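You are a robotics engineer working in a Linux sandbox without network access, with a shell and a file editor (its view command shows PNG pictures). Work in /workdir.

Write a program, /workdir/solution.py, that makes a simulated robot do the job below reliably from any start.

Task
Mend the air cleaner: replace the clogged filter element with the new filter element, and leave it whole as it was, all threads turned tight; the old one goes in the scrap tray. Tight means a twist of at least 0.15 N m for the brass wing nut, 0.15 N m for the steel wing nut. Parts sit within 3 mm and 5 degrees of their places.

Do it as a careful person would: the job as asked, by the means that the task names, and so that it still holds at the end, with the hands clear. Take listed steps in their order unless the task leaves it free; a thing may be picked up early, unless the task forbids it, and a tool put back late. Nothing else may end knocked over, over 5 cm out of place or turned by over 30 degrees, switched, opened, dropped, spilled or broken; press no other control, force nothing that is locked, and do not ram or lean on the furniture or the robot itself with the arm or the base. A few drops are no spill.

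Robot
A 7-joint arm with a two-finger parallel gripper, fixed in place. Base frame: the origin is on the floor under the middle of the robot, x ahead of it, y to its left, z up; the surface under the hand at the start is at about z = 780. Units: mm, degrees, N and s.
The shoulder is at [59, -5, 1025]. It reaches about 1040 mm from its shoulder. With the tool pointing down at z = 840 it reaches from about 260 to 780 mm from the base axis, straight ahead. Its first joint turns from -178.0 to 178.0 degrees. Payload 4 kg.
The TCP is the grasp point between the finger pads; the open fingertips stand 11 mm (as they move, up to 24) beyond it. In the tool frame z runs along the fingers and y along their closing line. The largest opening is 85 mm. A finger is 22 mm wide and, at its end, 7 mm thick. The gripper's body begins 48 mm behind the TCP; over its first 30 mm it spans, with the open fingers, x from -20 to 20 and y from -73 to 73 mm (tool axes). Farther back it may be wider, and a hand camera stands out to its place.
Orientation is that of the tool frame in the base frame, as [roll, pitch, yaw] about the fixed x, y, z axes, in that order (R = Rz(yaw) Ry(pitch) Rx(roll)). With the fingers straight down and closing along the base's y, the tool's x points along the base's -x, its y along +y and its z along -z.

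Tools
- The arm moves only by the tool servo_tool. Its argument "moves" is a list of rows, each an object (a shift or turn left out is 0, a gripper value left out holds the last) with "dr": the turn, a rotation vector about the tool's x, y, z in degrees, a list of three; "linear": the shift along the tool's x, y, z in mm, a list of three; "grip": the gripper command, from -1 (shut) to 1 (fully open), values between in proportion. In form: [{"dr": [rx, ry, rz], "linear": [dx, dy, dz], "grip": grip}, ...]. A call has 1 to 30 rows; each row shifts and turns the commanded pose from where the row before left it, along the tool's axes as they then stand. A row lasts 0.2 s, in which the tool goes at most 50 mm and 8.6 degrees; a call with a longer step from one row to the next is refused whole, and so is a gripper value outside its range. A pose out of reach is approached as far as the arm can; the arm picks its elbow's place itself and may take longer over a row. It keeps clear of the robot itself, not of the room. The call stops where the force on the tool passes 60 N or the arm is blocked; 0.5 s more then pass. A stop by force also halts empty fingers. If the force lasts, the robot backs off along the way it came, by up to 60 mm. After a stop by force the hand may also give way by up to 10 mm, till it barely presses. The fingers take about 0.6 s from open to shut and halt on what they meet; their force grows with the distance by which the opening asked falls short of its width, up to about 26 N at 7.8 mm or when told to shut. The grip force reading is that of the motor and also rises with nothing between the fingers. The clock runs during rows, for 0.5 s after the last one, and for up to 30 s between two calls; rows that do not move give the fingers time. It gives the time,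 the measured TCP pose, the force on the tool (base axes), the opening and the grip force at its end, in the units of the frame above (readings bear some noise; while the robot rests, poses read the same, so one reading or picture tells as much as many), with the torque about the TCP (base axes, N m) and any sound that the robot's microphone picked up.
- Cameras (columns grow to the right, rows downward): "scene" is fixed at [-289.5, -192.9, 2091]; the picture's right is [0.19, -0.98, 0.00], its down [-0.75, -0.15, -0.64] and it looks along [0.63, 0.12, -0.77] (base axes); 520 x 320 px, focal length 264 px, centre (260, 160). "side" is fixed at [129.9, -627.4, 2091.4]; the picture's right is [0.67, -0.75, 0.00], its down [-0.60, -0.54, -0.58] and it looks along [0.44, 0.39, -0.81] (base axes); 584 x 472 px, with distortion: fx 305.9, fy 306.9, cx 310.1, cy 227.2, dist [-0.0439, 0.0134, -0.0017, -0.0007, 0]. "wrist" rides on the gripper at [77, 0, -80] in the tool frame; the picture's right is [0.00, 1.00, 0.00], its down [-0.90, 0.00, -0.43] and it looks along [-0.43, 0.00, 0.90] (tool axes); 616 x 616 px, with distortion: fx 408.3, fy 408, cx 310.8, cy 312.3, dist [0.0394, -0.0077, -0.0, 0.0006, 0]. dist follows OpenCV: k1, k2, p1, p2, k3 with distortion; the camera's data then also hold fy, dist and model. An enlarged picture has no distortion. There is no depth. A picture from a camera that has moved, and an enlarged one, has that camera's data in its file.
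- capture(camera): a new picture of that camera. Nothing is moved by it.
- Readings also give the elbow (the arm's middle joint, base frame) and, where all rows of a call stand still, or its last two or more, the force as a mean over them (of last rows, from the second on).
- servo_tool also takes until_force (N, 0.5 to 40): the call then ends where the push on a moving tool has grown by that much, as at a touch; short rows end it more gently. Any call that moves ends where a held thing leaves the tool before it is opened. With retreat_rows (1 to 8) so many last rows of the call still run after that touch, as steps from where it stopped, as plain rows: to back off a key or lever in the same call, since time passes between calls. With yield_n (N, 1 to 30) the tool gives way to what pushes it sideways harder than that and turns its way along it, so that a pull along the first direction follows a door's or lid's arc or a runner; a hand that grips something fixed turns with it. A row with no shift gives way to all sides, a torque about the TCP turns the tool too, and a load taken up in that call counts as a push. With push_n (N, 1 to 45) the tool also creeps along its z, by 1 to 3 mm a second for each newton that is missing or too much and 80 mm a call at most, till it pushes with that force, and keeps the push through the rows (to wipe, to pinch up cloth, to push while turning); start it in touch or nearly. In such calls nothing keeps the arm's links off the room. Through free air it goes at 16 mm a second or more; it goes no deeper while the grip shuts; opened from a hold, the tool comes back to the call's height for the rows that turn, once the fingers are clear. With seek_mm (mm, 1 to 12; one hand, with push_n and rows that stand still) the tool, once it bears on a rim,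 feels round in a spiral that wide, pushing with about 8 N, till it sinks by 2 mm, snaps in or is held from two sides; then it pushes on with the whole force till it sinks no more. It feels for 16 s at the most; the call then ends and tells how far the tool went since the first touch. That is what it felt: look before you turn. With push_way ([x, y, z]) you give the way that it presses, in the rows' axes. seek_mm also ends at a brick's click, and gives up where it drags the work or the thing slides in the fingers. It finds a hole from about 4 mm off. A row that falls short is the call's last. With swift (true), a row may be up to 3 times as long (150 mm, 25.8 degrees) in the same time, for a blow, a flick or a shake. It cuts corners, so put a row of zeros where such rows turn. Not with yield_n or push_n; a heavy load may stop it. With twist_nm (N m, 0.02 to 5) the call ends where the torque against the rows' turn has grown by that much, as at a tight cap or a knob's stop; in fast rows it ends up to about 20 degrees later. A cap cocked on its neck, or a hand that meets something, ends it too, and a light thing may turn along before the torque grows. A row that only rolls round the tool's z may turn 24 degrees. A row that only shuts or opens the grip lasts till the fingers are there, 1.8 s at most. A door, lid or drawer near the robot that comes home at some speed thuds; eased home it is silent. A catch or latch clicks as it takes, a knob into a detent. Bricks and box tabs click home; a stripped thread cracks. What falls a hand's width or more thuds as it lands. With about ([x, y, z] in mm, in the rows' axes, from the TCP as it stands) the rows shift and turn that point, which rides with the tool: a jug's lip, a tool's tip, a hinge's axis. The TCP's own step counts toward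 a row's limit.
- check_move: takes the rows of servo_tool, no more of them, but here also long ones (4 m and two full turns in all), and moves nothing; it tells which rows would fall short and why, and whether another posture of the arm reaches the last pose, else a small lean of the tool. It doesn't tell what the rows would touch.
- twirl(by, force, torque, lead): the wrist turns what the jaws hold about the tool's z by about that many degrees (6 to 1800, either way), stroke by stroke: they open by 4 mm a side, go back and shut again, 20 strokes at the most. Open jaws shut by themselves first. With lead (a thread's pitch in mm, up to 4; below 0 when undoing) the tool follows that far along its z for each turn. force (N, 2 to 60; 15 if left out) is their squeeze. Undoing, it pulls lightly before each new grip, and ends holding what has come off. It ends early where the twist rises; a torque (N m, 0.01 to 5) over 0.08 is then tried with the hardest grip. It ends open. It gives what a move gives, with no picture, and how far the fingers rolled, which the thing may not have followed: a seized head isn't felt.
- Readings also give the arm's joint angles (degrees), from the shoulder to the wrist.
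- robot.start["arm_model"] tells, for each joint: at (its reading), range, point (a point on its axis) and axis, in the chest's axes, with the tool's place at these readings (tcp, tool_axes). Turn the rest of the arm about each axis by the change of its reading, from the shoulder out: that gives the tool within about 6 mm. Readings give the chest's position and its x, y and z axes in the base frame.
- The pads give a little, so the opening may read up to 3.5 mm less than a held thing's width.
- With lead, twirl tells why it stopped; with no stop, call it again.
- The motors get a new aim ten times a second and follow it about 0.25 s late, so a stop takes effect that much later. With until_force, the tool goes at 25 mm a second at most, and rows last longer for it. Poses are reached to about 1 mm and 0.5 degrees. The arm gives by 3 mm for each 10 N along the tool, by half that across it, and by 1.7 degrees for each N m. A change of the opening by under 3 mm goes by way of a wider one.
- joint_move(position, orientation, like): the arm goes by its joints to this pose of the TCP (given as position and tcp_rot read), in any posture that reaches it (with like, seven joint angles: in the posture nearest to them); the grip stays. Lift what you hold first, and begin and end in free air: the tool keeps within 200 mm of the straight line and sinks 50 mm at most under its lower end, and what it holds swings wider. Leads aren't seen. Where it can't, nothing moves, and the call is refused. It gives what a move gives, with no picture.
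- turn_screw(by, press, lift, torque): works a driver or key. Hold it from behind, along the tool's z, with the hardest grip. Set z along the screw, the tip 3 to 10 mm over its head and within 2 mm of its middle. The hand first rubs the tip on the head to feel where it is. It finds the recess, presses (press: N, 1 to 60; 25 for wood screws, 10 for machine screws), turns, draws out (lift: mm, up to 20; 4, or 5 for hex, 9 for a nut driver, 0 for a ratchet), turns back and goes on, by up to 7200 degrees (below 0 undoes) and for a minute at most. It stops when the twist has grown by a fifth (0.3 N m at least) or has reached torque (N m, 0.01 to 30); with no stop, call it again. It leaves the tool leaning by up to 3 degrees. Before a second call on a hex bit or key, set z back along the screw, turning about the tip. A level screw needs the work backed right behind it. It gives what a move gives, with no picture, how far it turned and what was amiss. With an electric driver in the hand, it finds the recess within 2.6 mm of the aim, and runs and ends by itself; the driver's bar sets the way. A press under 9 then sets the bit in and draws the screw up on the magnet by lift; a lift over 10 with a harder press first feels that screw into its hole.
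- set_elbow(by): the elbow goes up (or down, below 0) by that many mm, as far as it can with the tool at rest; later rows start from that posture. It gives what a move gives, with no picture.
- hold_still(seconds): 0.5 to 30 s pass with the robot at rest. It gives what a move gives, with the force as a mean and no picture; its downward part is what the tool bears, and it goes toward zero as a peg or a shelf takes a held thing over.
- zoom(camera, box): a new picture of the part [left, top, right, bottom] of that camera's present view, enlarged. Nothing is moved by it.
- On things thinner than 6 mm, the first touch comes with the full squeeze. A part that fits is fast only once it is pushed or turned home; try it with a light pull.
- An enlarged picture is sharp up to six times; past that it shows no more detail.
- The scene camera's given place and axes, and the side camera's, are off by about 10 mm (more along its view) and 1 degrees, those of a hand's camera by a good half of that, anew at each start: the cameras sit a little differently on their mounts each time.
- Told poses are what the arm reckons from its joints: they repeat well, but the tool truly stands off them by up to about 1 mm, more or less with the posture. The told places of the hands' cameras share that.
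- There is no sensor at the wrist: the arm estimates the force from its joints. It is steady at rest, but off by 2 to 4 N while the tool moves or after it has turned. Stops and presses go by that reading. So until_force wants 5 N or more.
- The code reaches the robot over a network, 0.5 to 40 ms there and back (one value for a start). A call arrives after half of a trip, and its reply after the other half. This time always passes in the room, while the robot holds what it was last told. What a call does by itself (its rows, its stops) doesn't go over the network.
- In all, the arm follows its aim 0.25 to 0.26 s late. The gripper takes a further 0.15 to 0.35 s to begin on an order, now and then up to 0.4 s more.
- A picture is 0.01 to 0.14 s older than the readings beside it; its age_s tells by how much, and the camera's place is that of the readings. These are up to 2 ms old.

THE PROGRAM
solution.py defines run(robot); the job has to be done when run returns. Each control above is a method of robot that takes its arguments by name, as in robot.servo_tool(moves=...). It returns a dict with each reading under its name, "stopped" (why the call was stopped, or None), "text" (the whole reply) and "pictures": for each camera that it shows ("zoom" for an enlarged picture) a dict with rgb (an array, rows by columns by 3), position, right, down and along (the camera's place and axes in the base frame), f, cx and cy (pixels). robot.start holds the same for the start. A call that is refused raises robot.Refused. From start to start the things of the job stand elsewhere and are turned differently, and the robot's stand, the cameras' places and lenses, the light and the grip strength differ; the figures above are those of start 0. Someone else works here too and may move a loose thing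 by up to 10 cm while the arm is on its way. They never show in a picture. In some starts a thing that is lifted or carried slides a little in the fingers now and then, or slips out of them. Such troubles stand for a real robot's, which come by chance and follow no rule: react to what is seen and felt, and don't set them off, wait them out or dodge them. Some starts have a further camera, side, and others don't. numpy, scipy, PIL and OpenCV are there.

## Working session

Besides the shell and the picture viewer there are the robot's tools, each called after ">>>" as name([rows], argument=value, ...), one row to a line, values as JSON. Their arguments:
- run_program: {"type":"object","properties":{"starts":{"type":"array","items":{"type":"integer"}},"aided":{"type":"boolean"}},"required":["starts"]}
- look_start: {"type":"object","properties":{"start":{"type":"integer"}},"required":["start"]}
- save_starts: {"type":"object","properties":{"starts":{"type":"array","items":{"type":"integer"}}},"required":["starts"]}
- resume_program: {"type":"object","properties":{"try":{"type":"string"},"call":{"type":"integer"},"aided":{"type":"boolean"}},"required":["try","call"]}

Start 0 reads:
time: 0.0
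position: [356.9, -120.3, 1183.6]
tcp_rot: [180.0, 0.1, -180.0]
wrist_force: [0.0, 0.0, 0.0]
moment: [0.0, 0.0, 0.0]
finger_gap: 85.1
finger_force: 0.1
joint angles: [-13.9, 1.0, 8.7, 80.3, -0.2, 98.6, -157.4]
elbow: [66.9, -7.1, 1445.0]
chest position: [0.1, -0.1, 1024.8]
chest axes: [[1.0, 0.0002, 0.0], [-0.0002, 1.0, 0.0], [0.0, 0.0, 1.0]]
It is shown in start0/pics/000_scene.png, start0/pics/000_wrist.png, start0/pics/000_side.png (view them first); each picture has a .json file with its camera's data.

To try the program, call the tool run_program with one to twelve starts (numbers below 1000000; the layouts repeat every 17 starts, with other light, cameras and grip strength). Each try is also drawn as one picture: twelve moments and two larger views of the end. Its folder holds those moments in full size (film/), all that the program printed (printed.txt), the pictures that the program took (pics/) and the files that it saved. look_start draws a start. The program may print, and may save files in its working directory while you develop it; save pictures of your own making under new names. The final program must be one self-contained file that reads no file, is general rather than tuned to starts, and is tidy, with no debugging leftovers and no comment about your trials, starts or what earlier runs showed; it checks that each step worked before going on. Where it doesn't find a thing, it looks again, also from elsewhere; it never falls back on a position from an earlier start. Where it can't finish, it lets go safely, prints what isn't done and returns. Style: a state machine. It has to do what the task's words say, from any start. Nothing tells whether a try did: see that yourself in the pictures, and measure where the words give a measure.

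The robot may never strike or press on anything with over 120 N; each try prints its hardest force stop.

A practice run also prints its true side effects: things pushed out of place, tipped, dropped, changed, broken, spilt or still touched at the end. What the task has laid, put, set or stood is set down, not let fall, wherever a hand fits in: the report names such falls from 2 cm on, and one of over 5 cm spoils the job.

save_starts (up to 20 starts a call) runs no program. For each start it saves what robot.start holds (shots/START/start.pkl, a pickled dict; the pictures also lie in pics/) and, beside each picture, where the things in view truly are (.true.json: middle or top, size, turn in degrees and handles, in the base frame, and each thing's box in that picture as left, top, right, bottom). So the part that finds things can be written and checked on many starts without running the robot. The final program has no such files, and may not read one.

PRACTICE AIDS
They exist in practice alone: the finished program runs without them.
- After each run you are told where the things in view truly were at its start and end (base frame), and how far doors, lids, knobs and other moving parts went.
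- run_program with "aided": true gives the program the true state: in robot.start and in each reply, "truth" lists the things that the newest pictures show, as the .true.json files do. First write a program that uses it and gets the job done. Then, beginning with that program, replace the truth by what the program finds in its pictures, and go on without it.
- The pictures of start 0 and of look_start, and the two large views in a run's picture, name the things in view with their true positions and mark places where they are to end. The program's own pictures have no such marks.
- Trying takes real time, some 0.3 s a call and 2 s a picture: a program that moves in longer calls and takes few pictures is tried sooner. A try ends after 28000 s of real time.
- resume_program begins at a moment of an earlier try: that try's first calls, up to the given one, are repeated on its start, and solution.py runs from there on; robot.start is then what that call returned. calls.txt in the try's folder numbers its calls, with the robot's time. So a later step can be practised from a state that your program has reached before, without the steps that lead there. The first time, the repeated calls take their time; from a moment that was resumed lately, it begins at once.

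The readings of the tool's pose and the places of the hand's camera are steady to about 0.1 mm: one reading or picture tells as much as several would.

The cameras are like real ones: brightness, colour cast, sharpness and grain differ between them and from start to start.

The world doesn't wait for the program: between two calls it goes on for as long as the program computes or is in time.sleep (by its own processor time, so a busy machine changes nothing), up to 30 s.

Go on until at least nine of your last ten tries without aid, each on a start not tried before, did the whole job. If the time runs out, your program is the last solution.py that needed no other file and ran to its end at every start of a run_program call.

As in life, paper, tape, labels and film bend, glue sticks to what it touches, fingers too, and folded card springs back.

```bash
cd /workdir; ls -laR . | head -50; cat start0/pics/*.json; nproc; python3 -V
```

```text
.:
total 16
drwxr-xr-x  4 agent agent 4096 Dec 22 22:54 .
drwxr-xr-x 22 root  root  4096 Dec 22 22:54 ..
drwxr-xr-x  2 agent agent 4096 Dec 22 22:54 pics
drwxr-xr-x  3 agent agent 4096 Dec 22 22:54 start0

./pics:
total 8
drwxr-xr-x 2 agent agent 4096 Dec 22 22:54 .
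drwxr-xr-x 4 agent agent 4096 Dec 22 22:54 ..

./start0:
total 12
drwxr-xr-x 3 agent agent 4096 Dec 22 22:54 .
drwxr-xr-x 4 agent agent 4096 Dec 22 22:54 ..
drwxr-xr-x 2 agent agent 4096 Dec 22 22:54 pics

./start0/pics:
total 1236
drwxr-xr-x 2 agent agent   4096 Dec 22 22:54 .
drwxr-xr-x 3 agent agent   4096 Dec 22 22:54 ..
-rw-r--r-- 1 agent agent    197 Jan  1  1970 000_scene.json
-rw-r--r-- 1 agent agent 280061 Jan  1  1970 000_scene.png
-rw-r--r-- 1 agent agent    276 Jan  1  1970 000_side.json
-rw-r--r-- 1 agent agent 465318 Jan  1  1970 000_side.png
-rw-r--r-- 1 agent agent    270 Jan  1  1970 000_wrist.json
-rw-r--r-- 1 agent agent 494899 Jan  1  1970 000_wrist.png
{"position": [-289.5, -192.9, 2091.0], "right": [0.1942, -0.981, 0.0], "down": [-0.7515, -0.1487, -0.6427], "along": [0.6305, 0.1248, -0.7661], "f": 263.7, "cx": 260.0, "cy": 160.0, "age_s": 0.063}{"position": [129.9, -627.4, 2091.4], "right": [0.6668, -0.7452, 0.0], "down": [-0.6046, -0.541, -0.5846], "along": [0.4356, 0.3898, -0.8113], "f": 305.9, "cx": 310.1, "cy": 227.2, "fy": 306.9, "dist": [-0.0439, 0.0134, -0.0017, -0.0007, 0], "model": "radial", "age_s": 0.078}{"position": [280.4, -121.2, 1264.2], "right": [-0.0004, 1.0, -0.0006], "down": [0.9023, 0.0006, 0.431], "along": [0.431, -0.0003, -0.9023], "f": 408.3, "cx": 310.8, "cy": 312.3, "fy": 408.0, "dist": [0.0394, -0.0077, -0.0, 0.0006, 0], "model": "radial", "age_s": 0.032}2
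Python 3.13.15
```

View /workdir/start0/pics/000_scene.png

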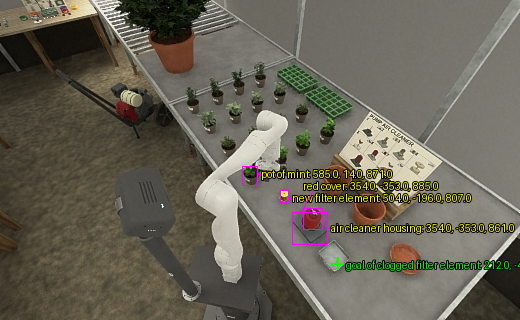

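View /workdir/start0/pics/000_wrist.png

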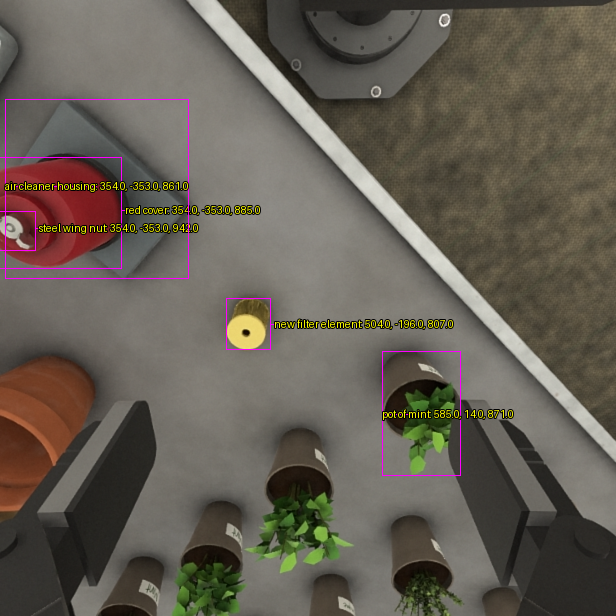

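View /workdir/start0/pics/000_side.png

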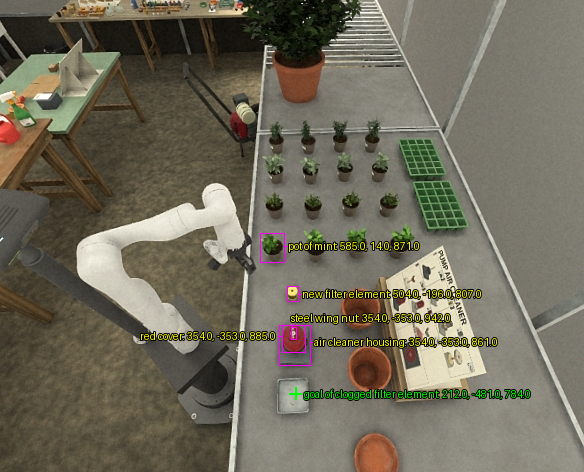

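>>> save_starts(starts=[0,1,2,3,4,5,6,7,8,9,10,11,12,13,14,15,16])

```text
shots/0: start.pkl, pics/000_scene.true.json, pics/000_wrist.true.json, pics/000_side.true.json
shots/1: start.pkl, pics/000_scene.true.json, pics/000_wrist.true.json, pics/000_side.true.json
shots/2: start.pkl, pics/000_scene.true.json, pics/000_wrist.true.json, pics/000_side.true.json
shots/3: start.pkl, pics/000_scene.true.json, pics/000_wrist.true.json, pics/000_side.true.json
shots/4: start.pkl, pics/000_scene.true.json, pics/000_wrist.true.json, pics/000_side.true.json
shots/5: start.pkl, pics/000_scene.true.json, pics/000_wrist.true.json, pics/000_side.true.json
shots/6: start.pkl, pics/000_scene.true.json, pics/000_wrist.true.json, pics/000_side.true.json
shots/7: start.pkl, pics/000_scene.true.json, pics/000_wrist.true.json, pics/000_side.true.json
shots/8: start.pkl, pics/000_scene.true.json, pics/000_wrist.true.json, pics/000_side.true.json
shots/9: start.pkl, pics/000_scene.true.json, pics/000_wrist.true.json, pics/000_side.true.json
shots/10: start.pkl, pics/000_scene.true.json, pics/000_wrist.true.json, pics/000_side.true.json
shots/11: start.pkl, pics/000_scene.true.json, pics/000_wrist.true.json, pics/000_side.true.json
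shots/12: start.pkl, pics/000_scene.true.json, pics/000_wrist.true.json, pics/000_side.true.json
shots/13: start.pkl, pics/000_scene.true.json, pics/000_wrist.true.json, pics/000_side.true.json
shots/14: start.pkl, pics/000_scene.true.json, pics/000_wrist.true.json, pics/000_side.true.json
shots/15: start.pkl, pics/000_scene.true.json, pics/000_wrist.true.json, pics/000_side.true.json
shots/16: start.pkl, pics/000_scene.true.json, pics/000_wrist.true.json, pics/000_side.true.json
```

```bash
cd /workdir; ls shots/0 shots/0/pics; cat shots/0/pics/000_side.true.json; echo; python3 -c "
import pickle
d=pickle.load(open('shots/0/start.pkl','rb'))
for k,v in d.items():
    if k!='pictures': print(k,repr(v))
for k,v in d['pictures'].items(): print(k,{a:(b if a!='rgb' else b.shape) for a,b in v.items()})
"
```

```text
shots/0:
pics
start.pkl

shots/0/pics:
000_scene.json
000_scene.png
000_scene.true.json
000_side.json
000_side.png
000_side.true.json
000_wrist.json
000_wrist.png
000_wrist.true.json
{"time_s": 0.0, "things": [{"name": "new filter element", "centre": [504.0, -196.0, 807.0], "size": [46.0, 46.0, 55.0], "yaw": -98.0, "tilt": 0, "foot_top_z": [780.0, 835.0], "box": [287, 286, 298, 301]}, {"name": "red cover", "centre": [354.0, -353.0, 885.0], "size": [86.0, 86.0, 94.0], "yaw": -135.0, "tilt": 0, "foot_top_z": [838.0, 932.0], "box": [282, 325, 305, 352]}, {"name": "steel wing nut", "centre": [354.0, -353.0, 942.0], "size": [40.0, 18.0, 20.0], "yaw": -135.0, "tilt": 0, "foot_top_z": [932.0, 952.0], "box": [291, 327, 296, 339]}, {"name": "air scrap", "top": [212.0, -481.0, 784.0], "size": [109.0, 109.0], "yaw": -135.0}, {"name": "pot of mint", "centre": [585.0, 14.0, 871.0], "size": [110.0, 108.0, 182.0], "yaw": -129.0, "tilt": 0, "foot_top_z": [780.0, 962.0], "box":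 [260, 233, 284, 262]}, {"name": "air cleaner housing", "centre": [354.0, -353.0, 861.0], "size": [150.0, 120.0, 163.0], "yaw": -135.0, "tilt": 0, "foot_top_z": [780.0, 943.0], "box": [279, 325, 310, 365]}]}
stopped None
text 'time: 0.0\nposition: [356.9, -120.3, 1183.6]\ntcp_rot: [180.0, 0.1, -180.0]\nwrist_force: [0.0, 0.0, 0.0]\nmoment: [0.0, 0.0, 0.0]\nfinger_gap: 85.1\nfinger_force: 0.1\njoint angles: [-13.9, 1.0, 8.7, 80.3, -0.2, 98.6, -157.4]\nelbow: [66.9, -7.1, 1445.0]\nchest position: [0.1, -0.1, 1024.8]\nchest axes: [[1.0, 0.0002, 0.0], [-0.0002, 1.0, 0.0], [0.0, 0.0, 1.0]]'
time 0.0
position [356.9, -120.3, 1183.6]
tcp_rot [180.0, 0.1, -180.0]
wrist_force [0.0, 0.0, 0.0]
moment [0.0, 0.0, 0.0]
finger_gap 85.1
finger_force 0.1
joint angles [-13.9, 1.0, 8.7, 80.3, -0.2, 98.6, -157.4]
elbow [66.9, -7.1, 1445.0]
chest position [0.1, -0.1, 1024.8]
chest axes [[1.0, 0.0002, 0.0], [-0.0002, 1.0, 0.0], [0.0, 0.0, 1.0]]
arm_model {'at': [-13.91, 1.01, 8.73, 80.28, -0.23, 98.64, -157.4], 'range': [[-175.0, 175.0], [-126.0, 126.0], [-175.0, 175.0], [2.0, 145.0], [-175.0, 175.0], [-117.0, 117.0], [-175.0, 175.0]], 'point': [[60.0, 0.0, -128.4], [58.7, -5.2, 0.0], [60.8, -12.3, 210.3], [66.8, -7.3, 420.7], [259.5, -80.7, 452.3], [356.2, -120.8, 468.3], [356.6, -120.5, 300.9]], 'axis': [[0.0, 0.0, 1.0], [0.2405, 0.9707, 0.0], [-0.0172, 0.0043, -0.9998], [0.385, 0.9229, -0.0027], [-0.9124, 0.3802, -0.1516], [0.3844, 0.9232, 0.0012], [-0.0018, -0.0005, 1.0]], 'slides': [False, False, False, False, False, False, False], 'tcp': [356.8, -120.4, 158.8], 'tool_axes': [[-1.0, 0.0002, -0.0018], [0.0002, 1.0, 0.0005], [0.0018, 0.0005, -1.0]]}
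scene {'position': array([-289.5, -192.9, 2091. ]), 'right': array([ 0.1942, -0.981 ,  0.    ]), 'down': array([-0.7515, -0.1487, -0.6427]), 'along': array([ 0.6305,  0.1248, -0.7661]), 'f': 263.7, 'cx': 260.0, 'cy': 160.0, 'age_s': 0.063, 'rgb': (320, 520, 3)}
wrist {'position': array([ 280.4, -121.2, 1264.2]), 'right': array([-4.e-04,  1.e+00, -6.e-04]), 'down': array([9.023e-01, 6.000e-04, 4.310e-01]), 'along': array([ 4.310e-01, -3.000e-04, -9.023e-01]), 'f': 408.3, 'cx': 310.8, 'cy': 312.3, 'fy': 408.0, 'dist': array([ 0.0394, -0.0077, -0.    ,  0.0006,  0.    ]), 'model': 'radial', 'age_s': 0.032, 'rgb': (616, 616, 3)}
side {'position': array([ 129.9, -627.4, 2091.4]), 'right': array([ 0.6668, -0.7452,  0.    ]), 'down': array([-0.6046, -0.541 , -0.5846]), 'along': array([ 0.4356,  0.3898, -0.8113]), 'f': 305.9, 'cx': 310.1, 'cy': 227.2, 'fy': 306.9, 'dist': array([-0.0439,  0.0134, -0.0017, -0.0007,  0.    ]), 'model': 'radial', 'age_s': 0.078, 'rgb': (472, 584, 3)}
```

```bash
cd /workdir; python3 -c "
import pickle,json,glob
for s in range(17):
    d=pickle.load(open(f'shots/{s}/start.pkl','rb'))
    print('==',s,d['position'],d['tcp_rot'],d['chest position'] if 'chest position' in d else '', d['joint angles'] if 'joint angles' in d else '',{k:(v['rgb'].shape,v['f'],v['position']) for k,v in d['pictures'].items()})
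    seen={}
    for f in glob.glob(f'shots/{s}/pics/*.true.json'):
        t=json.load(open(f))
        for o in (t if isinstance(t,list) else t.get('things',[])):
            seen[o['name']]={k:v for k,v in o.items() if k not in('name','box')}
    for k,v in seen.items(): print('   ',k,v)
"
```

```text
== 0 [356.9, -120.3, 1183.6] [180.0, 0.1, -180.0] [0.1, -0.1, 1024.8] [-13.9, 1.0, 8.7, 80.3, -0.2, 98.6, -157.4] {'scene': ((320, 520, 3), 263.7, array([-289.5, -192.9, 2091. ])), 'wrist': ((616, 616, 3), 408.3, array([ 280.4, -121.2, 1264.2])), 'side': ((472, 584, 3), 305.9, array([ 129.9, -627.4, 2091.4]))}
    new filter element {'centre': [504.0, -196.0, 807.0], 'size': [46.0, 46.0, 55.0], 'yaw': -98.0, 'tilt': 0, 'foot_top_z': [780.0, 835.0]}
    red cover {'centre': [354.0, -353.0, 885.0], 'size': [86.0, 86.0, 94.0], 'yaw': -135.0, 'tilt': 0, 'foot_top_z': [838.0, 932.0]}
    steel wing nut {'centre': [354.0, -353.0, 942.0], 'size': [40.0, 18.0, 20.0], 'yaw': -135.0, 'tilt': 0, 'foot_top_z': [932.0, 952.0]}
    air scrap {'top': [212.0, -481.0, 784.0], 'size': [109.0, 109.0], 'yaw': -135.0}
    pot of mint {'centre': [585.0, 14.0, 871.0], 'size': [110.0, 108.0, 182.0], 'yaw': -129.0, 'tilt': 0, 'foot_top_z': [780.0, 962.0]}
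    air cleaner housing {'centre': [354.0, -353.0, 861.0], 'size': [150.0, 120.0, 163.0], 'yaw': -135.0, 'tilt': 0, 'foot_top_z': [780.0, 943.0]}
== 1 [438.2, -139.3, 1107.0] [180.0, 0.0, 180.0] [-0.1, -0.1, 1024.9] [4.7, 12.9, 32.9, 82.2, -7.0, 86.9, -152.1] {'scene': ((320, 520, 3), 252.9, array([-386. ,  -67.9, 1908.1])), 'wrist': ((616, 616, 3), 408.3, array([ 361. , -138.9, 1187.1])), 'side': ((472, 584, 3), 364.1, array([ 9.0000e-01, -6.0370e+02,  1.8709e+03]))}
    new filter element {'centre': [367.0, -221.0, 807.0], 'size': [46.0, 46.0, 55.0], 'yaw': 120.0, 'tilt': 0, 'foot_top_z': [780.0, 835.0]}
    red cover {'centre': [460.0, -318.0, 885.0], 'size': [86.0, 86.0, 94.0], 'yaw': -135.0, 'tilt': 0, 'foot_top_z': [838.0, 932.0]}
    steel wing nut {'centre': [460.0, -318.0, 942.0], 'size': [40.0, 18.0, 20.0], 'yaw': -135.0, 'tilt': 0, 'foot_top_z': [932.0, 952.0]}
    air scrap {'top': [318.0, -445.0, 784.0], 'size': [109.0, 109.0], 'yaw': -135.0}
    air cleaner housing {'centre': [460.0, -318.0, 861.0], 'size': [150.0, 120.0, 163.0], 'yaw': -135.0, 'tilt': 0, 'foot_top_z': [780.0, 943.0]}
    pot of mint {'centre': [691.0, 49.0, 871.0], 'size': [110.0, 108.0, 182.0], 'yaw': -129.0, 'tilt': 0, 'foot_top_z': [780.0, 962.0]}
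== 2 [374.9, -34.1, 1190.4] [180.0, 0.0, 180.0] [0.0, -0.1, 1024.9] [104.7, -28.3, 68.6, 80.6, 27.7, 108.3, 150.6] {'scene': ((320, 520, 3), 420.7, array([-649.5, -613.5, 2332.5])), 'wrist': ((616, 616, 3), 408.3, array([ 298.6,  -34.8, 1271.2])), 'side': ((472, 584, 3), 308.6, array([-136. , -251.1, 1924.6]))}
    new filter element {'centre': [665.0, -178.0, 807.0], 'size': [46.0, 46.0, 55.0], 'yaw': 143.0, 'tilt': 0, 'foot_top_z': [780.0, 835.0]}
    red cover {'centre': [566.0, -283.0, 885.0], 'size': [86.0, 86.0, 94.0], 'yaw': -135.0, 'tilt': 0, 'foot_top_z': [838.0, 932.0]}
    steel wing nut {'centre': [566.0, -283.0, 942.0], 'size': [40.0, 18.0, 20.0], 'yaw': -135.0, 'tilt': 0, 'foot_top_z': [932.0, 952.0]}
    air scrap {'top': [424.0, -410.0, 784.0], 'size': [109.0, 109.0], 'yaw': -135.0}
== 3 [182.7, -328.5, 1106.8] [-180.0, 0.0, 180.0] [-0.2, 0.0, 1024.9] [-69.8, 5.2, -0.1, 89.9, 0.0, 85.0, -110.2] {'scene': ((320, 520, 3), 233.3, array([ 102.3, -501.2, 2083.1])), 'wrist': ((616, 616, 3), 408.3, array([ 105.5, -327.8, 1188.1])), 'side': ((472, 584, 3), 273.1, array([ -64. ,   79.2, 2312.9]))}
    new filter element {'centre': [402.0, -265.0, 807.0], 'size': [46.0, 46.0, 55.0], 'yaw': 45.0, 'tilt': 0, 'foot_top_z': [780.0, 835.0]}
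    red cover {'centre': [495.0, -353.0, 885.0], 'size': [86.0, 86.0, 94.0], 'yaw': -135.0, 'tilt': 0, 'foot_top_z': [838.0, 932.0]}
    steel wing nut {'centre': [495.0, -353.0, 942.0], 'size': [40.0, 18.0, 20.0], 'yaw': -135.0, 'tilt': 0, 'foot_top_z': [932.0, 952.0]}
    air scrap {'top': [354.0, -481.0, 784.0], 'size': [109.0, 109.0], 'yaw': -135.0}
    scrap tray {'centre': [354.0, -481.0, 795.0], 'size': [115.0, 115.0, 30.0], 'yaw': -135.0, 'tilt': 0, 'foot_top_z': [780.0, 810.0]}
    air cleaner housing {'centre': [495.0, -353.0, 861.0], 'size': [150.0, 120.0, 163.0], 'yaw': -135.0, 'tilt': 0, 'foot_top_z': [780.0, 943.0]}
== 4 [366.3, -85.1, 1161.9] [180.0, 0.0, 180.0] [0.1, 0.2, 1025.0] [-9.2, 0.5, 6.7, 84.8, -0.1, 94.8, -164.1] {'scene': ((320, 520, 3), 231.6, array([  47. , -466.9, 2128. ])), 'wrist': ((616, 616, 3), 408.3, array([ 289.9,  -84.4, 1242.9])), 'side': ((472, 584, 3), 356.9, array([1119.1, -908.6, 2128.3]))}
    new filter element {'centre': [561.0, -74.0, 807.0], 'size': [46.0, 46.0, 55.0], 'yaw': -140.0, 'tilt': 0, 'foot_top_z': [780.0, 835.0]}
    red cover {'centre': [460.0, -389.0, 885.0], 'size': [86.0, 86.0, 94.0], 'yaw': -135.0, 'tilt': 0, 'foot_top_z': [838.0, 932.0]}
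    steel wing nut {'centre': [460.0, -389.0, 942.0], 'size': [40.0, 18.0, 20.0], 'yaw': -135.0, 'tilt': 0, 'foot_top_z': [932.0, 952.0]}
    air scrap {'top': [318.0, -516.0, 784.0], 'size': [109.0, 109.0], 'yaw': -135.0}
    pot of mint {'centre': [691.0, -21.0, 871.0], 'size': [110.0, 108.0, 182.0], 'yaw': -129.0, 'tilt': 0, 'foot_top_z': [780.0, 962.0]}
== 5 [237.9, -291.8, 1174.0] [-180.0, 0.1, -180.0] [0.1, -0.0, 1024.8] [-40.1, 3.7, 20.8, 79.4, -1.4, 97.1, -119.4] {'scene': ((320, 520, 3), 221.6, array([ -94.3,  113.9, 2324.7])), 'wrist': ((616, 616, 3), 408.3, array([ 160.2, -292.7, 1255. ])), 'side': ((472, 584, 3), 466.8, array([-288.3, -759.5, 2111.6]))}
    new filter element {'centre': [578.0, -178.0, 807.0], 'size': [46.0, 46.0, 55.0], 'yaw': -56.0, 'tilt': 0, 'foot_top_z': [780.0, 835.0]}
    red cover {'centre': [495.0, -424.0, 885.0], 'size': [86.0, 86.0, 94.0], 'yaw': -135.0, 'tilt': 0, 'foot_top_z': [838.0, 932.0]}
    steel wing nut {'centre': [495.0, -424.0, 942.0], 'size': [40.0, 18.0, 20.0], 'yaw': -135.0, 'tilt': 0, 'foot_top_z': [932.0, 952.0]}
    air scrap {'top': [354.0, -551.0, 784.0], 'size': [109.0, 109.0], 'yaw': -135.0}
== 6 [193.8, -388.6, 1106.9] [-180.0, 0.0, -180.0] [-0.0, -0.2, 1024.8] [-63.1, 13.2, 10.8, 80.2, -2.4, 86.8, -106.3] {'scene': ((320, 520, 3), 435.1, array([-1365. ,  -202.7,  1727.6])), 'wrist': ((616, 616, 3), 408.3, array([ 116.1, -388.6, 1187.7])), 'side': ((472, 584, 3), 399.1, array([1051.4, 2562.6, 2192.9]))}
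    new filter element {'centre': [538.0, -136.0, 807.0], 'size': [46.0, 46.0, 55.0], 'yaw': -173.0, 'tilt': 0, 'foot_top_z': [780.0, 835.0]}
    red cover {'centre': [424.0, -353.0, 885.0], 'size': [86.0, 86.0, 94.0], 'yaw': -135.0, 'tilt': 0, 'foot_top_z': [838.0, 932.0]}
    steel wing nut {'centre': [424.0, -353.0, 942.0], 'size': [40.0, 18.0, 20.0], 'yaw': -135.0, 'tilt': 0, 'foot_top_z': [932.0, 952.0]}
    air scrap {'top': [283.0, -481.0, 784.0], 'size': [109.0, 109.0], 'yaw': -135.0}
    scrap tray {'centre': [283.0, -481.0, 795.0], 'size': [115.0, 115.0, 30.0], 'yaw': -135.0, 'tilt': 0, 'foot_top_z': [780.0, 810.0]}
    air cleaner housing {'centre': [424.0, -353.0, 861.0], 'size': [150.0, 120.0, 163.0], 'yaw': -135.0, 'tilt': 0, 'foot_top_z': [780.0, 943.0]}
== 7 [357.0, -118.8, 1166.5] [-180.0, 0.0, -180.0] [-0.1, 0.0, 1024.9] [-14.1, 0.7, 8.1, 83.8, -0.1, 95.5, -157.8] {'scene': ((320, 520, 3), 259.0, array([-211.4, -176.3, 2035. ])), 'wrist': ((616, 616, 3), 408.3, array([ 280.8, -119.2, 1247.4])), 'side': ((472, 584, 3), 319.9, array([ 207.2, -635.9, 2034.2]))}
    new filter element {'centre': [673.0, -237.0, 807.0], 'size': [46.0, 46.0, 55.0], 'yaw': 38.0, 'tilt': 0, 'foot_top_z': [780.0, 835.0]}
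    red cover {'centre': [495.0, -353.0, 885.0], 'size': [86.0, 86.0, 94.0], 'yaw': -135.0, 'tilt': 0, 'foot_top_z': [838.0, 932.0]}
    steel wing nut {'centre': [495.0, -353.0, 942.0], 'size': [40.0, 18.0, 20.0], 'yaw': -135.0, 'tilt': 0, 'foot_top_z': [932.0, 952.0]}
    air scrap {'top': [354.0, -481.0, 784.0], 'size': [109.0, 109.0], 'yaw': -135.0}
== 8 [154.0, -343.1, 1191.8] [-180.0, 0.0, 180.0] [-0.1, 0.1, 1024.7] [-53.8, 6.2, 24.9, 73.6, -2.6, 100.7, -102.0] {'scene': ((320, 520, 3), 227.5, array([ 154.2, -626. , 2079.4])), 'wrist': ((616, 616, 3), 408.3, array([  76.4, -342.6, 1272.5])), 'side': ((472, 584, 3), 399.3, array([-525.8, -291. , 2200.4]))}
    new filter element {'centre': [613.0, -297.0, 807.0], 'size': [46.0, 46.0, 55.0], 'yaw': 37.0, 'tilt': 0, 'foot_top_z': [780.0, 835.0]}
    red cover {'centre': [530.0, -460.0, 885.0], 'size': [86.0, 86.0, 94.0], 'yaw': -135.0, 'tilt': 0, 'foot_top_z': [838.0, 932.0]}
    steel wing nut {'centre': [530.0, -460.0, 942.0], 'size': [40.0, 18.0, 20.0], 'yaw': -135.0, 'tilt': 0, 'foot_top_z': [932.0, 952.0]}
    air scrap {'top': [389.0, -587.0, 784.0], 'size': [109.0, 109.0], 'yaw': -135.0}
== 9 [243.4, -286.7, 1107.1] [180.0, 0.0, 180.0] [0.2, -0.0, 1024.9] [-56.1, 3.7, 1.7, 91.5, -0.1, 84.8, -122.2] {'scene': ((320, 520, 3), 251.3, array([ 134. , -118.8, 2335.1])), 'wrist': ((616, 616, 3), 408.3, array([ 167.4, -287. , 1188. ])), 'side': ((472, 584, 3), 375.5, array([1533.5, -545.8, 2335.2]))}
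    new filter element {'centre': [396.0, -181.0, 807.0], 'size': [46.0, 46.0, 55.0], 'yaw': -17.0, 'tilt': 0, 'foot_top_z': [780.0, 835.0]}
    red cover {'centre': [495.0, -283.0, 885.0], 'size': [86.0, 86.0, 94.0], 'yaw': -135.0, 'tilt': 0, 'foot_top_z': [838.0, 932.0]}
    steel wing nut {'centre': [495.0, -283.0, 942.0], 'size': [40.0, 18.0, 20.0], 'yaw': -135.0, 'tilt': 0, 'foot_top_z': [932.0, 952.0]}
    air scrap {'top': [354.0, -410.0, 784.0], 'size': [109.0, 109.0], 'yaw': -135.0}
    scrap tray {'centre': [354.0, -410.0, 795.0], 'size': [115.0, 115.0, 30.0], 'yaw': -135.0, 'tilt': 0, 'foot_top_z': [780.0, 810.0]}
    air cleaner housing {'centre': [495.0, -283.0, 861.0], 'size': [150.0, 120.0, 163.0], 'yaw': -135.0, 'tilt': 0, 'foot_top_z': [780.0, 943.0]}
== 10 [287.9, -242.9, 1198.3] [-179.9, 0.0, -179.9] [-0.1, 0.1, 1024.8] [-21.9, 2.9, 27.3, 75.8, -1.3, 101.5, -131.0] {'scene': ((320, 520, 3), 231.8, array([ 151. , -679.3, 1945.5])), 'wrist': ((616, 616, 3), 408.3, array([ 212.1, -242.7, 1279.5])), 'side': ((472, 584, 3), 286.2, array([-263.8, -183.8, 1946.3]))}
    new filter element {'centre': [697.0, -227.0, 807.0], 'size': [46.0, 46.0, 55.0], 'yaw': 78.0, 'tilt': 0, 'foot_top_z': [780.0, 835.0]}
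    red cover {'centre': [530.0, -389.0, 885.0], 'size': [86.0, 86.0, 94.0], 'yaw': -135.0, 'tilt': 0, 'foot_top_z': [838.0, 932.0]}
    steel wing nut {'centre': [530.0, -389.0, 942.0], 'size': [40.0, 18.0, 20.0], 'yaw': -135.0, 'tilt': 0, 'foot_top_z': [932.0, 952.0]}
    air scrap {'top': [389.0, -516.0, 784.0], 'size': [109.0, 109.0], 'yaw': -135.0}
== 11 [235.5, -294.0, 1173.8] [-180.0, 0.0, -179.8] [0.2, 0.1, 1024.6] [-40.0, 3.8, 21.4, 79.4, -1.4, 97.1, -118.6] {'scene': ((320, 520, 3), 439.6, array([-673.7, -779.7, 2139.8])), 'wrist': ((616, 616, 3), 408.3, array([ 158. , -295.2, 1254.9])), 'side': ((472, 584, 3), 508.9, array([1424.7, 3158.9, 2139.9]))}
    new filter element {'centre': [515.0, -58.0, 807.0], 'size': [46.0, 46.0, 55.0], 'yaw': 168.0, 'tilt': 0, 'foot_top_z': [780.0, 835.0]}
    red cover {'centre': [530.0, -247.0, 885.0], 'size': [86.0, 86.0, 94.0], 'yaw': -135.0, 'tilt': 0, 'foot_top_z': [838.0, 932.0]}
    steel wing nut {'centre': [530.0, -247.0, 942.0], 'size': [40.0, 18.0, 20.0], 'yaw': -135.0, 'tilt': 0, 'foot_top_z': [932.0, 952.0]}
    air scrap {'top': [389.0, -375.0, 784.0], 'size': [109.0, 109.0], 'yaw': -135.0}
    scrap tray {'centre': [389.0, -375.0, 795.0], 'size': [115.0, 115.0, 30.0], 'yaw': -135.0, 'tilt': 0, 'foot_top_z': [780.0, 810.0]}
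== 12 [235.4, -293.3, 1106.8] [-180.0, 0.0, 180.0] [0.0, -0.1, 1024.7] [-58.8, 3.9, 0.6, 91.2, 0.0, 84.9, -120.6] {'scene': ((320, 520, 3), 274.3, array([ -91.6, -208.8, 2014. ])), 'wrist': ((616, 616, 3), 408.3, array([ 159.1, -293.8, 1187.6])), 'side': ((472, 584, 3), 363.2, array([ 943.8, -867.2, 2013.7]))}
    new filter element {'centre': [802.0, -181.0, 807.0], 'size': [46.0, 46.0, 55.0], 'yaw': -88.0, 'tilt': 0, 'foot_top_z': [780.0, 835.0]}
    red cover {'centre': [566.0, -283.0, 885.0], 'size': [86.0, 86.0, 94.0], 'yaw': -135.0, 'tilt': 0, 'foot_top_z': [838.0, 932.0]}
    steel wing nut {'centre': [566.0, -283.0, 942.0], 'size': [40.0, 18.0, 20.0], 'yaw': -135.0, 'tilt': 0, 'foot_top_z': [932.0, 952.0]}
    air scrap {'top': [424.0, -410.0, 784.0], 'size': [109.0, 109.0], 'yaw': -135.0}
    scrap tray {'centre': [424.0, -410.0, 795.0], 'size': [115.0, 115.0, 30.0], 'yaw': -135.0, 'tilt': 0, 'foot_top_z': [780.0, 810.0]}
== 13 [194.0, -321.6, 1136.1] [180.0, 0.0, -179.9] [0.0, -0.1, 1024.7] [-67.6, 4.7, 0.0, 85.1, 0.0, 90.3, -112.3] {'scene': ((320, 520, 3), 244.4, array([-251. ,  578.4, 2187.9])), 'wrist': ((616, 616, 3), 408.3, array([ 116.6, -320.9, 1217.2])), 'side': ((472, 584, 3), 373.1, array([ 115.4, -606.1, 1916.9]))}
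    new filter element {'centre': [736.0, -269.0, 807.0], 'size': [46.0, 46.0, 55.0], 'yaw': 28.0, 'tilt': 0, 'foot_top_z': [780.0, 835.0]}
    red cover {'centre': [601.0, -318.0, 885.0], 'size': [86.0, 86.0, 94.0], 'yaw': -135.0, 'tilt': 0, 'foot_top_z': [838.0, 932.0]}
    steel wing nut {'centre': [601.0, -318.0, 942.0], 'size': [40.0, 18.0, 20.0], 'yaw': -135.0, 'tilt': 0, 'foot_top_z': [932.0, 952.0]}
    air scrap {'top': [460.0, -445.0, 784.0], 'size': [109.0, 109.0], 'yaw': -135.0}
== 14 [63.4, -371.2, 1107.1] [-179.9, 0.0, 180.0] [-0.0, -0.0, 1024.8] [-89.7, 7.8, 0.0, 86.7, 0.0, 85.4, -90.3] {'scene': ((320, 520, 3), 267.7, array([ -48.3, -332.7, 2179.3])), 'wrist': ((616, 616, 3), 408.3, array([ -14.1, -370.7, 1188.1])), 'side': ((472, 584, 3), 344.3, array([ 948.4, -877.4, 2179.3]))}
    new filter element {'centre': [401.0, -283.0, 807.0], 'size': [46.0, 46.0, 55.0], 'yaw': -154.0, 'tilt': 0, 'foot_top_z': [780.0, 835.0]}
    red cover {'centre': [460.0, -389.0, 885.0], 'size': [86.0, 86.0, 94.0], 'yaw': -135.0, 'tilt': 0, 'foot_top_z': [838.0, 932.0]}
    steel wing nut {'centre': [460.0, -389.0, 942.0], 'size': [40.0, 18.0, 20.0], 'yaw': -135.0, 'tilt': 0, 'foot_top_z': [932.0, 952.0]}
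    air scrap {'top': [318.0, -516.0, 784.0], 'size': [109.0, 109.0], 'yaw': -135.0}
    scrap tray {'centre': [318.0, -516.0, 795.0], 'size': [115.0, 115.0, 30.0], 'yaw': -135.0, 'tilt': 0, 'foot_top_z': [780.0, 810.0]}
== 15 [376.4, -17.1, 1202.2] [-180.0, 0.0, 179.8] [0.1, 0.1, 1024.9] [105.7, -24.6, 71.6, 78.1, 24.6, 108.3, 152.2] {'scene': ((320, 520, 3), 301.2, array([-344.9, -431.2, 1415.5])), 'wrist': ((616, 616, 3), 408.3, array([ 299.3,  -17.7, 1283.2])), 'side': ((472, 584, 3), 596.5, array([1708.4, 3228.7, 1631. ]))}
    new filter element {'centre': [611.0, -174.0, 807.0], 'size': [46.0, 46.0, 55.0], 'yaw': -5.0, 'tilt': 0, 'foot_top_z': [780.0, 835.0]}
    red cover {'centre': [566.0, -353.0, 885.0], 'size': [86.0, 86.0, 94.0], 'yaw': -135.0, 'tilt': 0, 'foot_top_z': [838.0, 932.0]}
    steel wing nut {'centre': [566.0, -353.0, 942.0], 'size': [40.0, 18.0, 20.0], 'yaw': -135.0, 'tilt': 0, 'foot_top_z': [932.0, 952.0]}
    air scrap {'top': [424.0, -481.0, 784.0], 'size': [109.0, 109.0], 'yaw': -135.0}
== 16 [351.8, -133.4, 1184.6] [180.0, 0.0, -179.9] [0.1, -0.1, 1024.8] [-5.5, 0.9, 20.0, 80.2, -0.3, 98.9, -154.6] {'scene': ((320, 520, 3), 254.9, array([-259.1, -245.3, 2045.9])), 'wrist': ((616, 616, 3), 408.3, array([ 274.8, -134.5, 1265.7])), 'side': ((472, 584, 3), 246.9, array([-211.5,  374. , 2316.3]))}
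    new filter element {'centre': [591.0, -300.0, 807.0], 'size': [46.0, 46.0, 55.0], 'yaw': 31.0, 'tilt': 0, 'foot_top_z': [780.0, 835.0]}
    red cover {'centre': [460.0, -460.0, 885.0], 'size': [86.0, 86.0, 94.0], 'yaw': -135.0, 'tilt': 0, 'foot_top_z': [838.0, 932.0]}
    air scrap {'top': [318.0, -587.0, 784.0], 'size': [109.0, 109.0], 'yaw': -135.0}
```

```bash
cd /workdir; mkdir -p v; cat > mont.py <<'E'
import pickle,numpy as np,cv2
from PIL import Image
def mont(ims,cols,w,h,labels=None):
    rows=(len(ims)+cols-1)//cols
    M=np.zeros((rows*h,cols*w,3),np.uint8)
    for i,im in enumerate(ims):
        s=min(w/im.shape[1],h/im.shape[0])
        r=cv2.resize(im,(int(im.shape[1]*s),int(im.shape[0]*s)),interpolation=cv2.INTER_AREA if s<1 else cv2.INTER_CUBIC)
        r=r.copy()
        cv2.putText(r,str(labels[i] if labels else i),(5,18),0,0.6,(255,255,0),2)
        M[i//cols*h:i//cols*h+r.shape[0],i%cols*w:i%cols*w+r.shape[1]]=r
    return M
if __name__=='__main__':
    D=[pickle.load(open(f'shots/{s}/start.pkl','rb')) for s in range(17)]
    Image.fromarray(mont([d['pictures']['scene']['rgb'] for d in D],4,480,296)).save('v/scene.png')
    Image.fromarray(mont([d['pictures']['wrist']['rgb'] for d in D],5,360,360)).save('v/wrist.png')
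E
python3 mont.py
```

```text
(no output)
```

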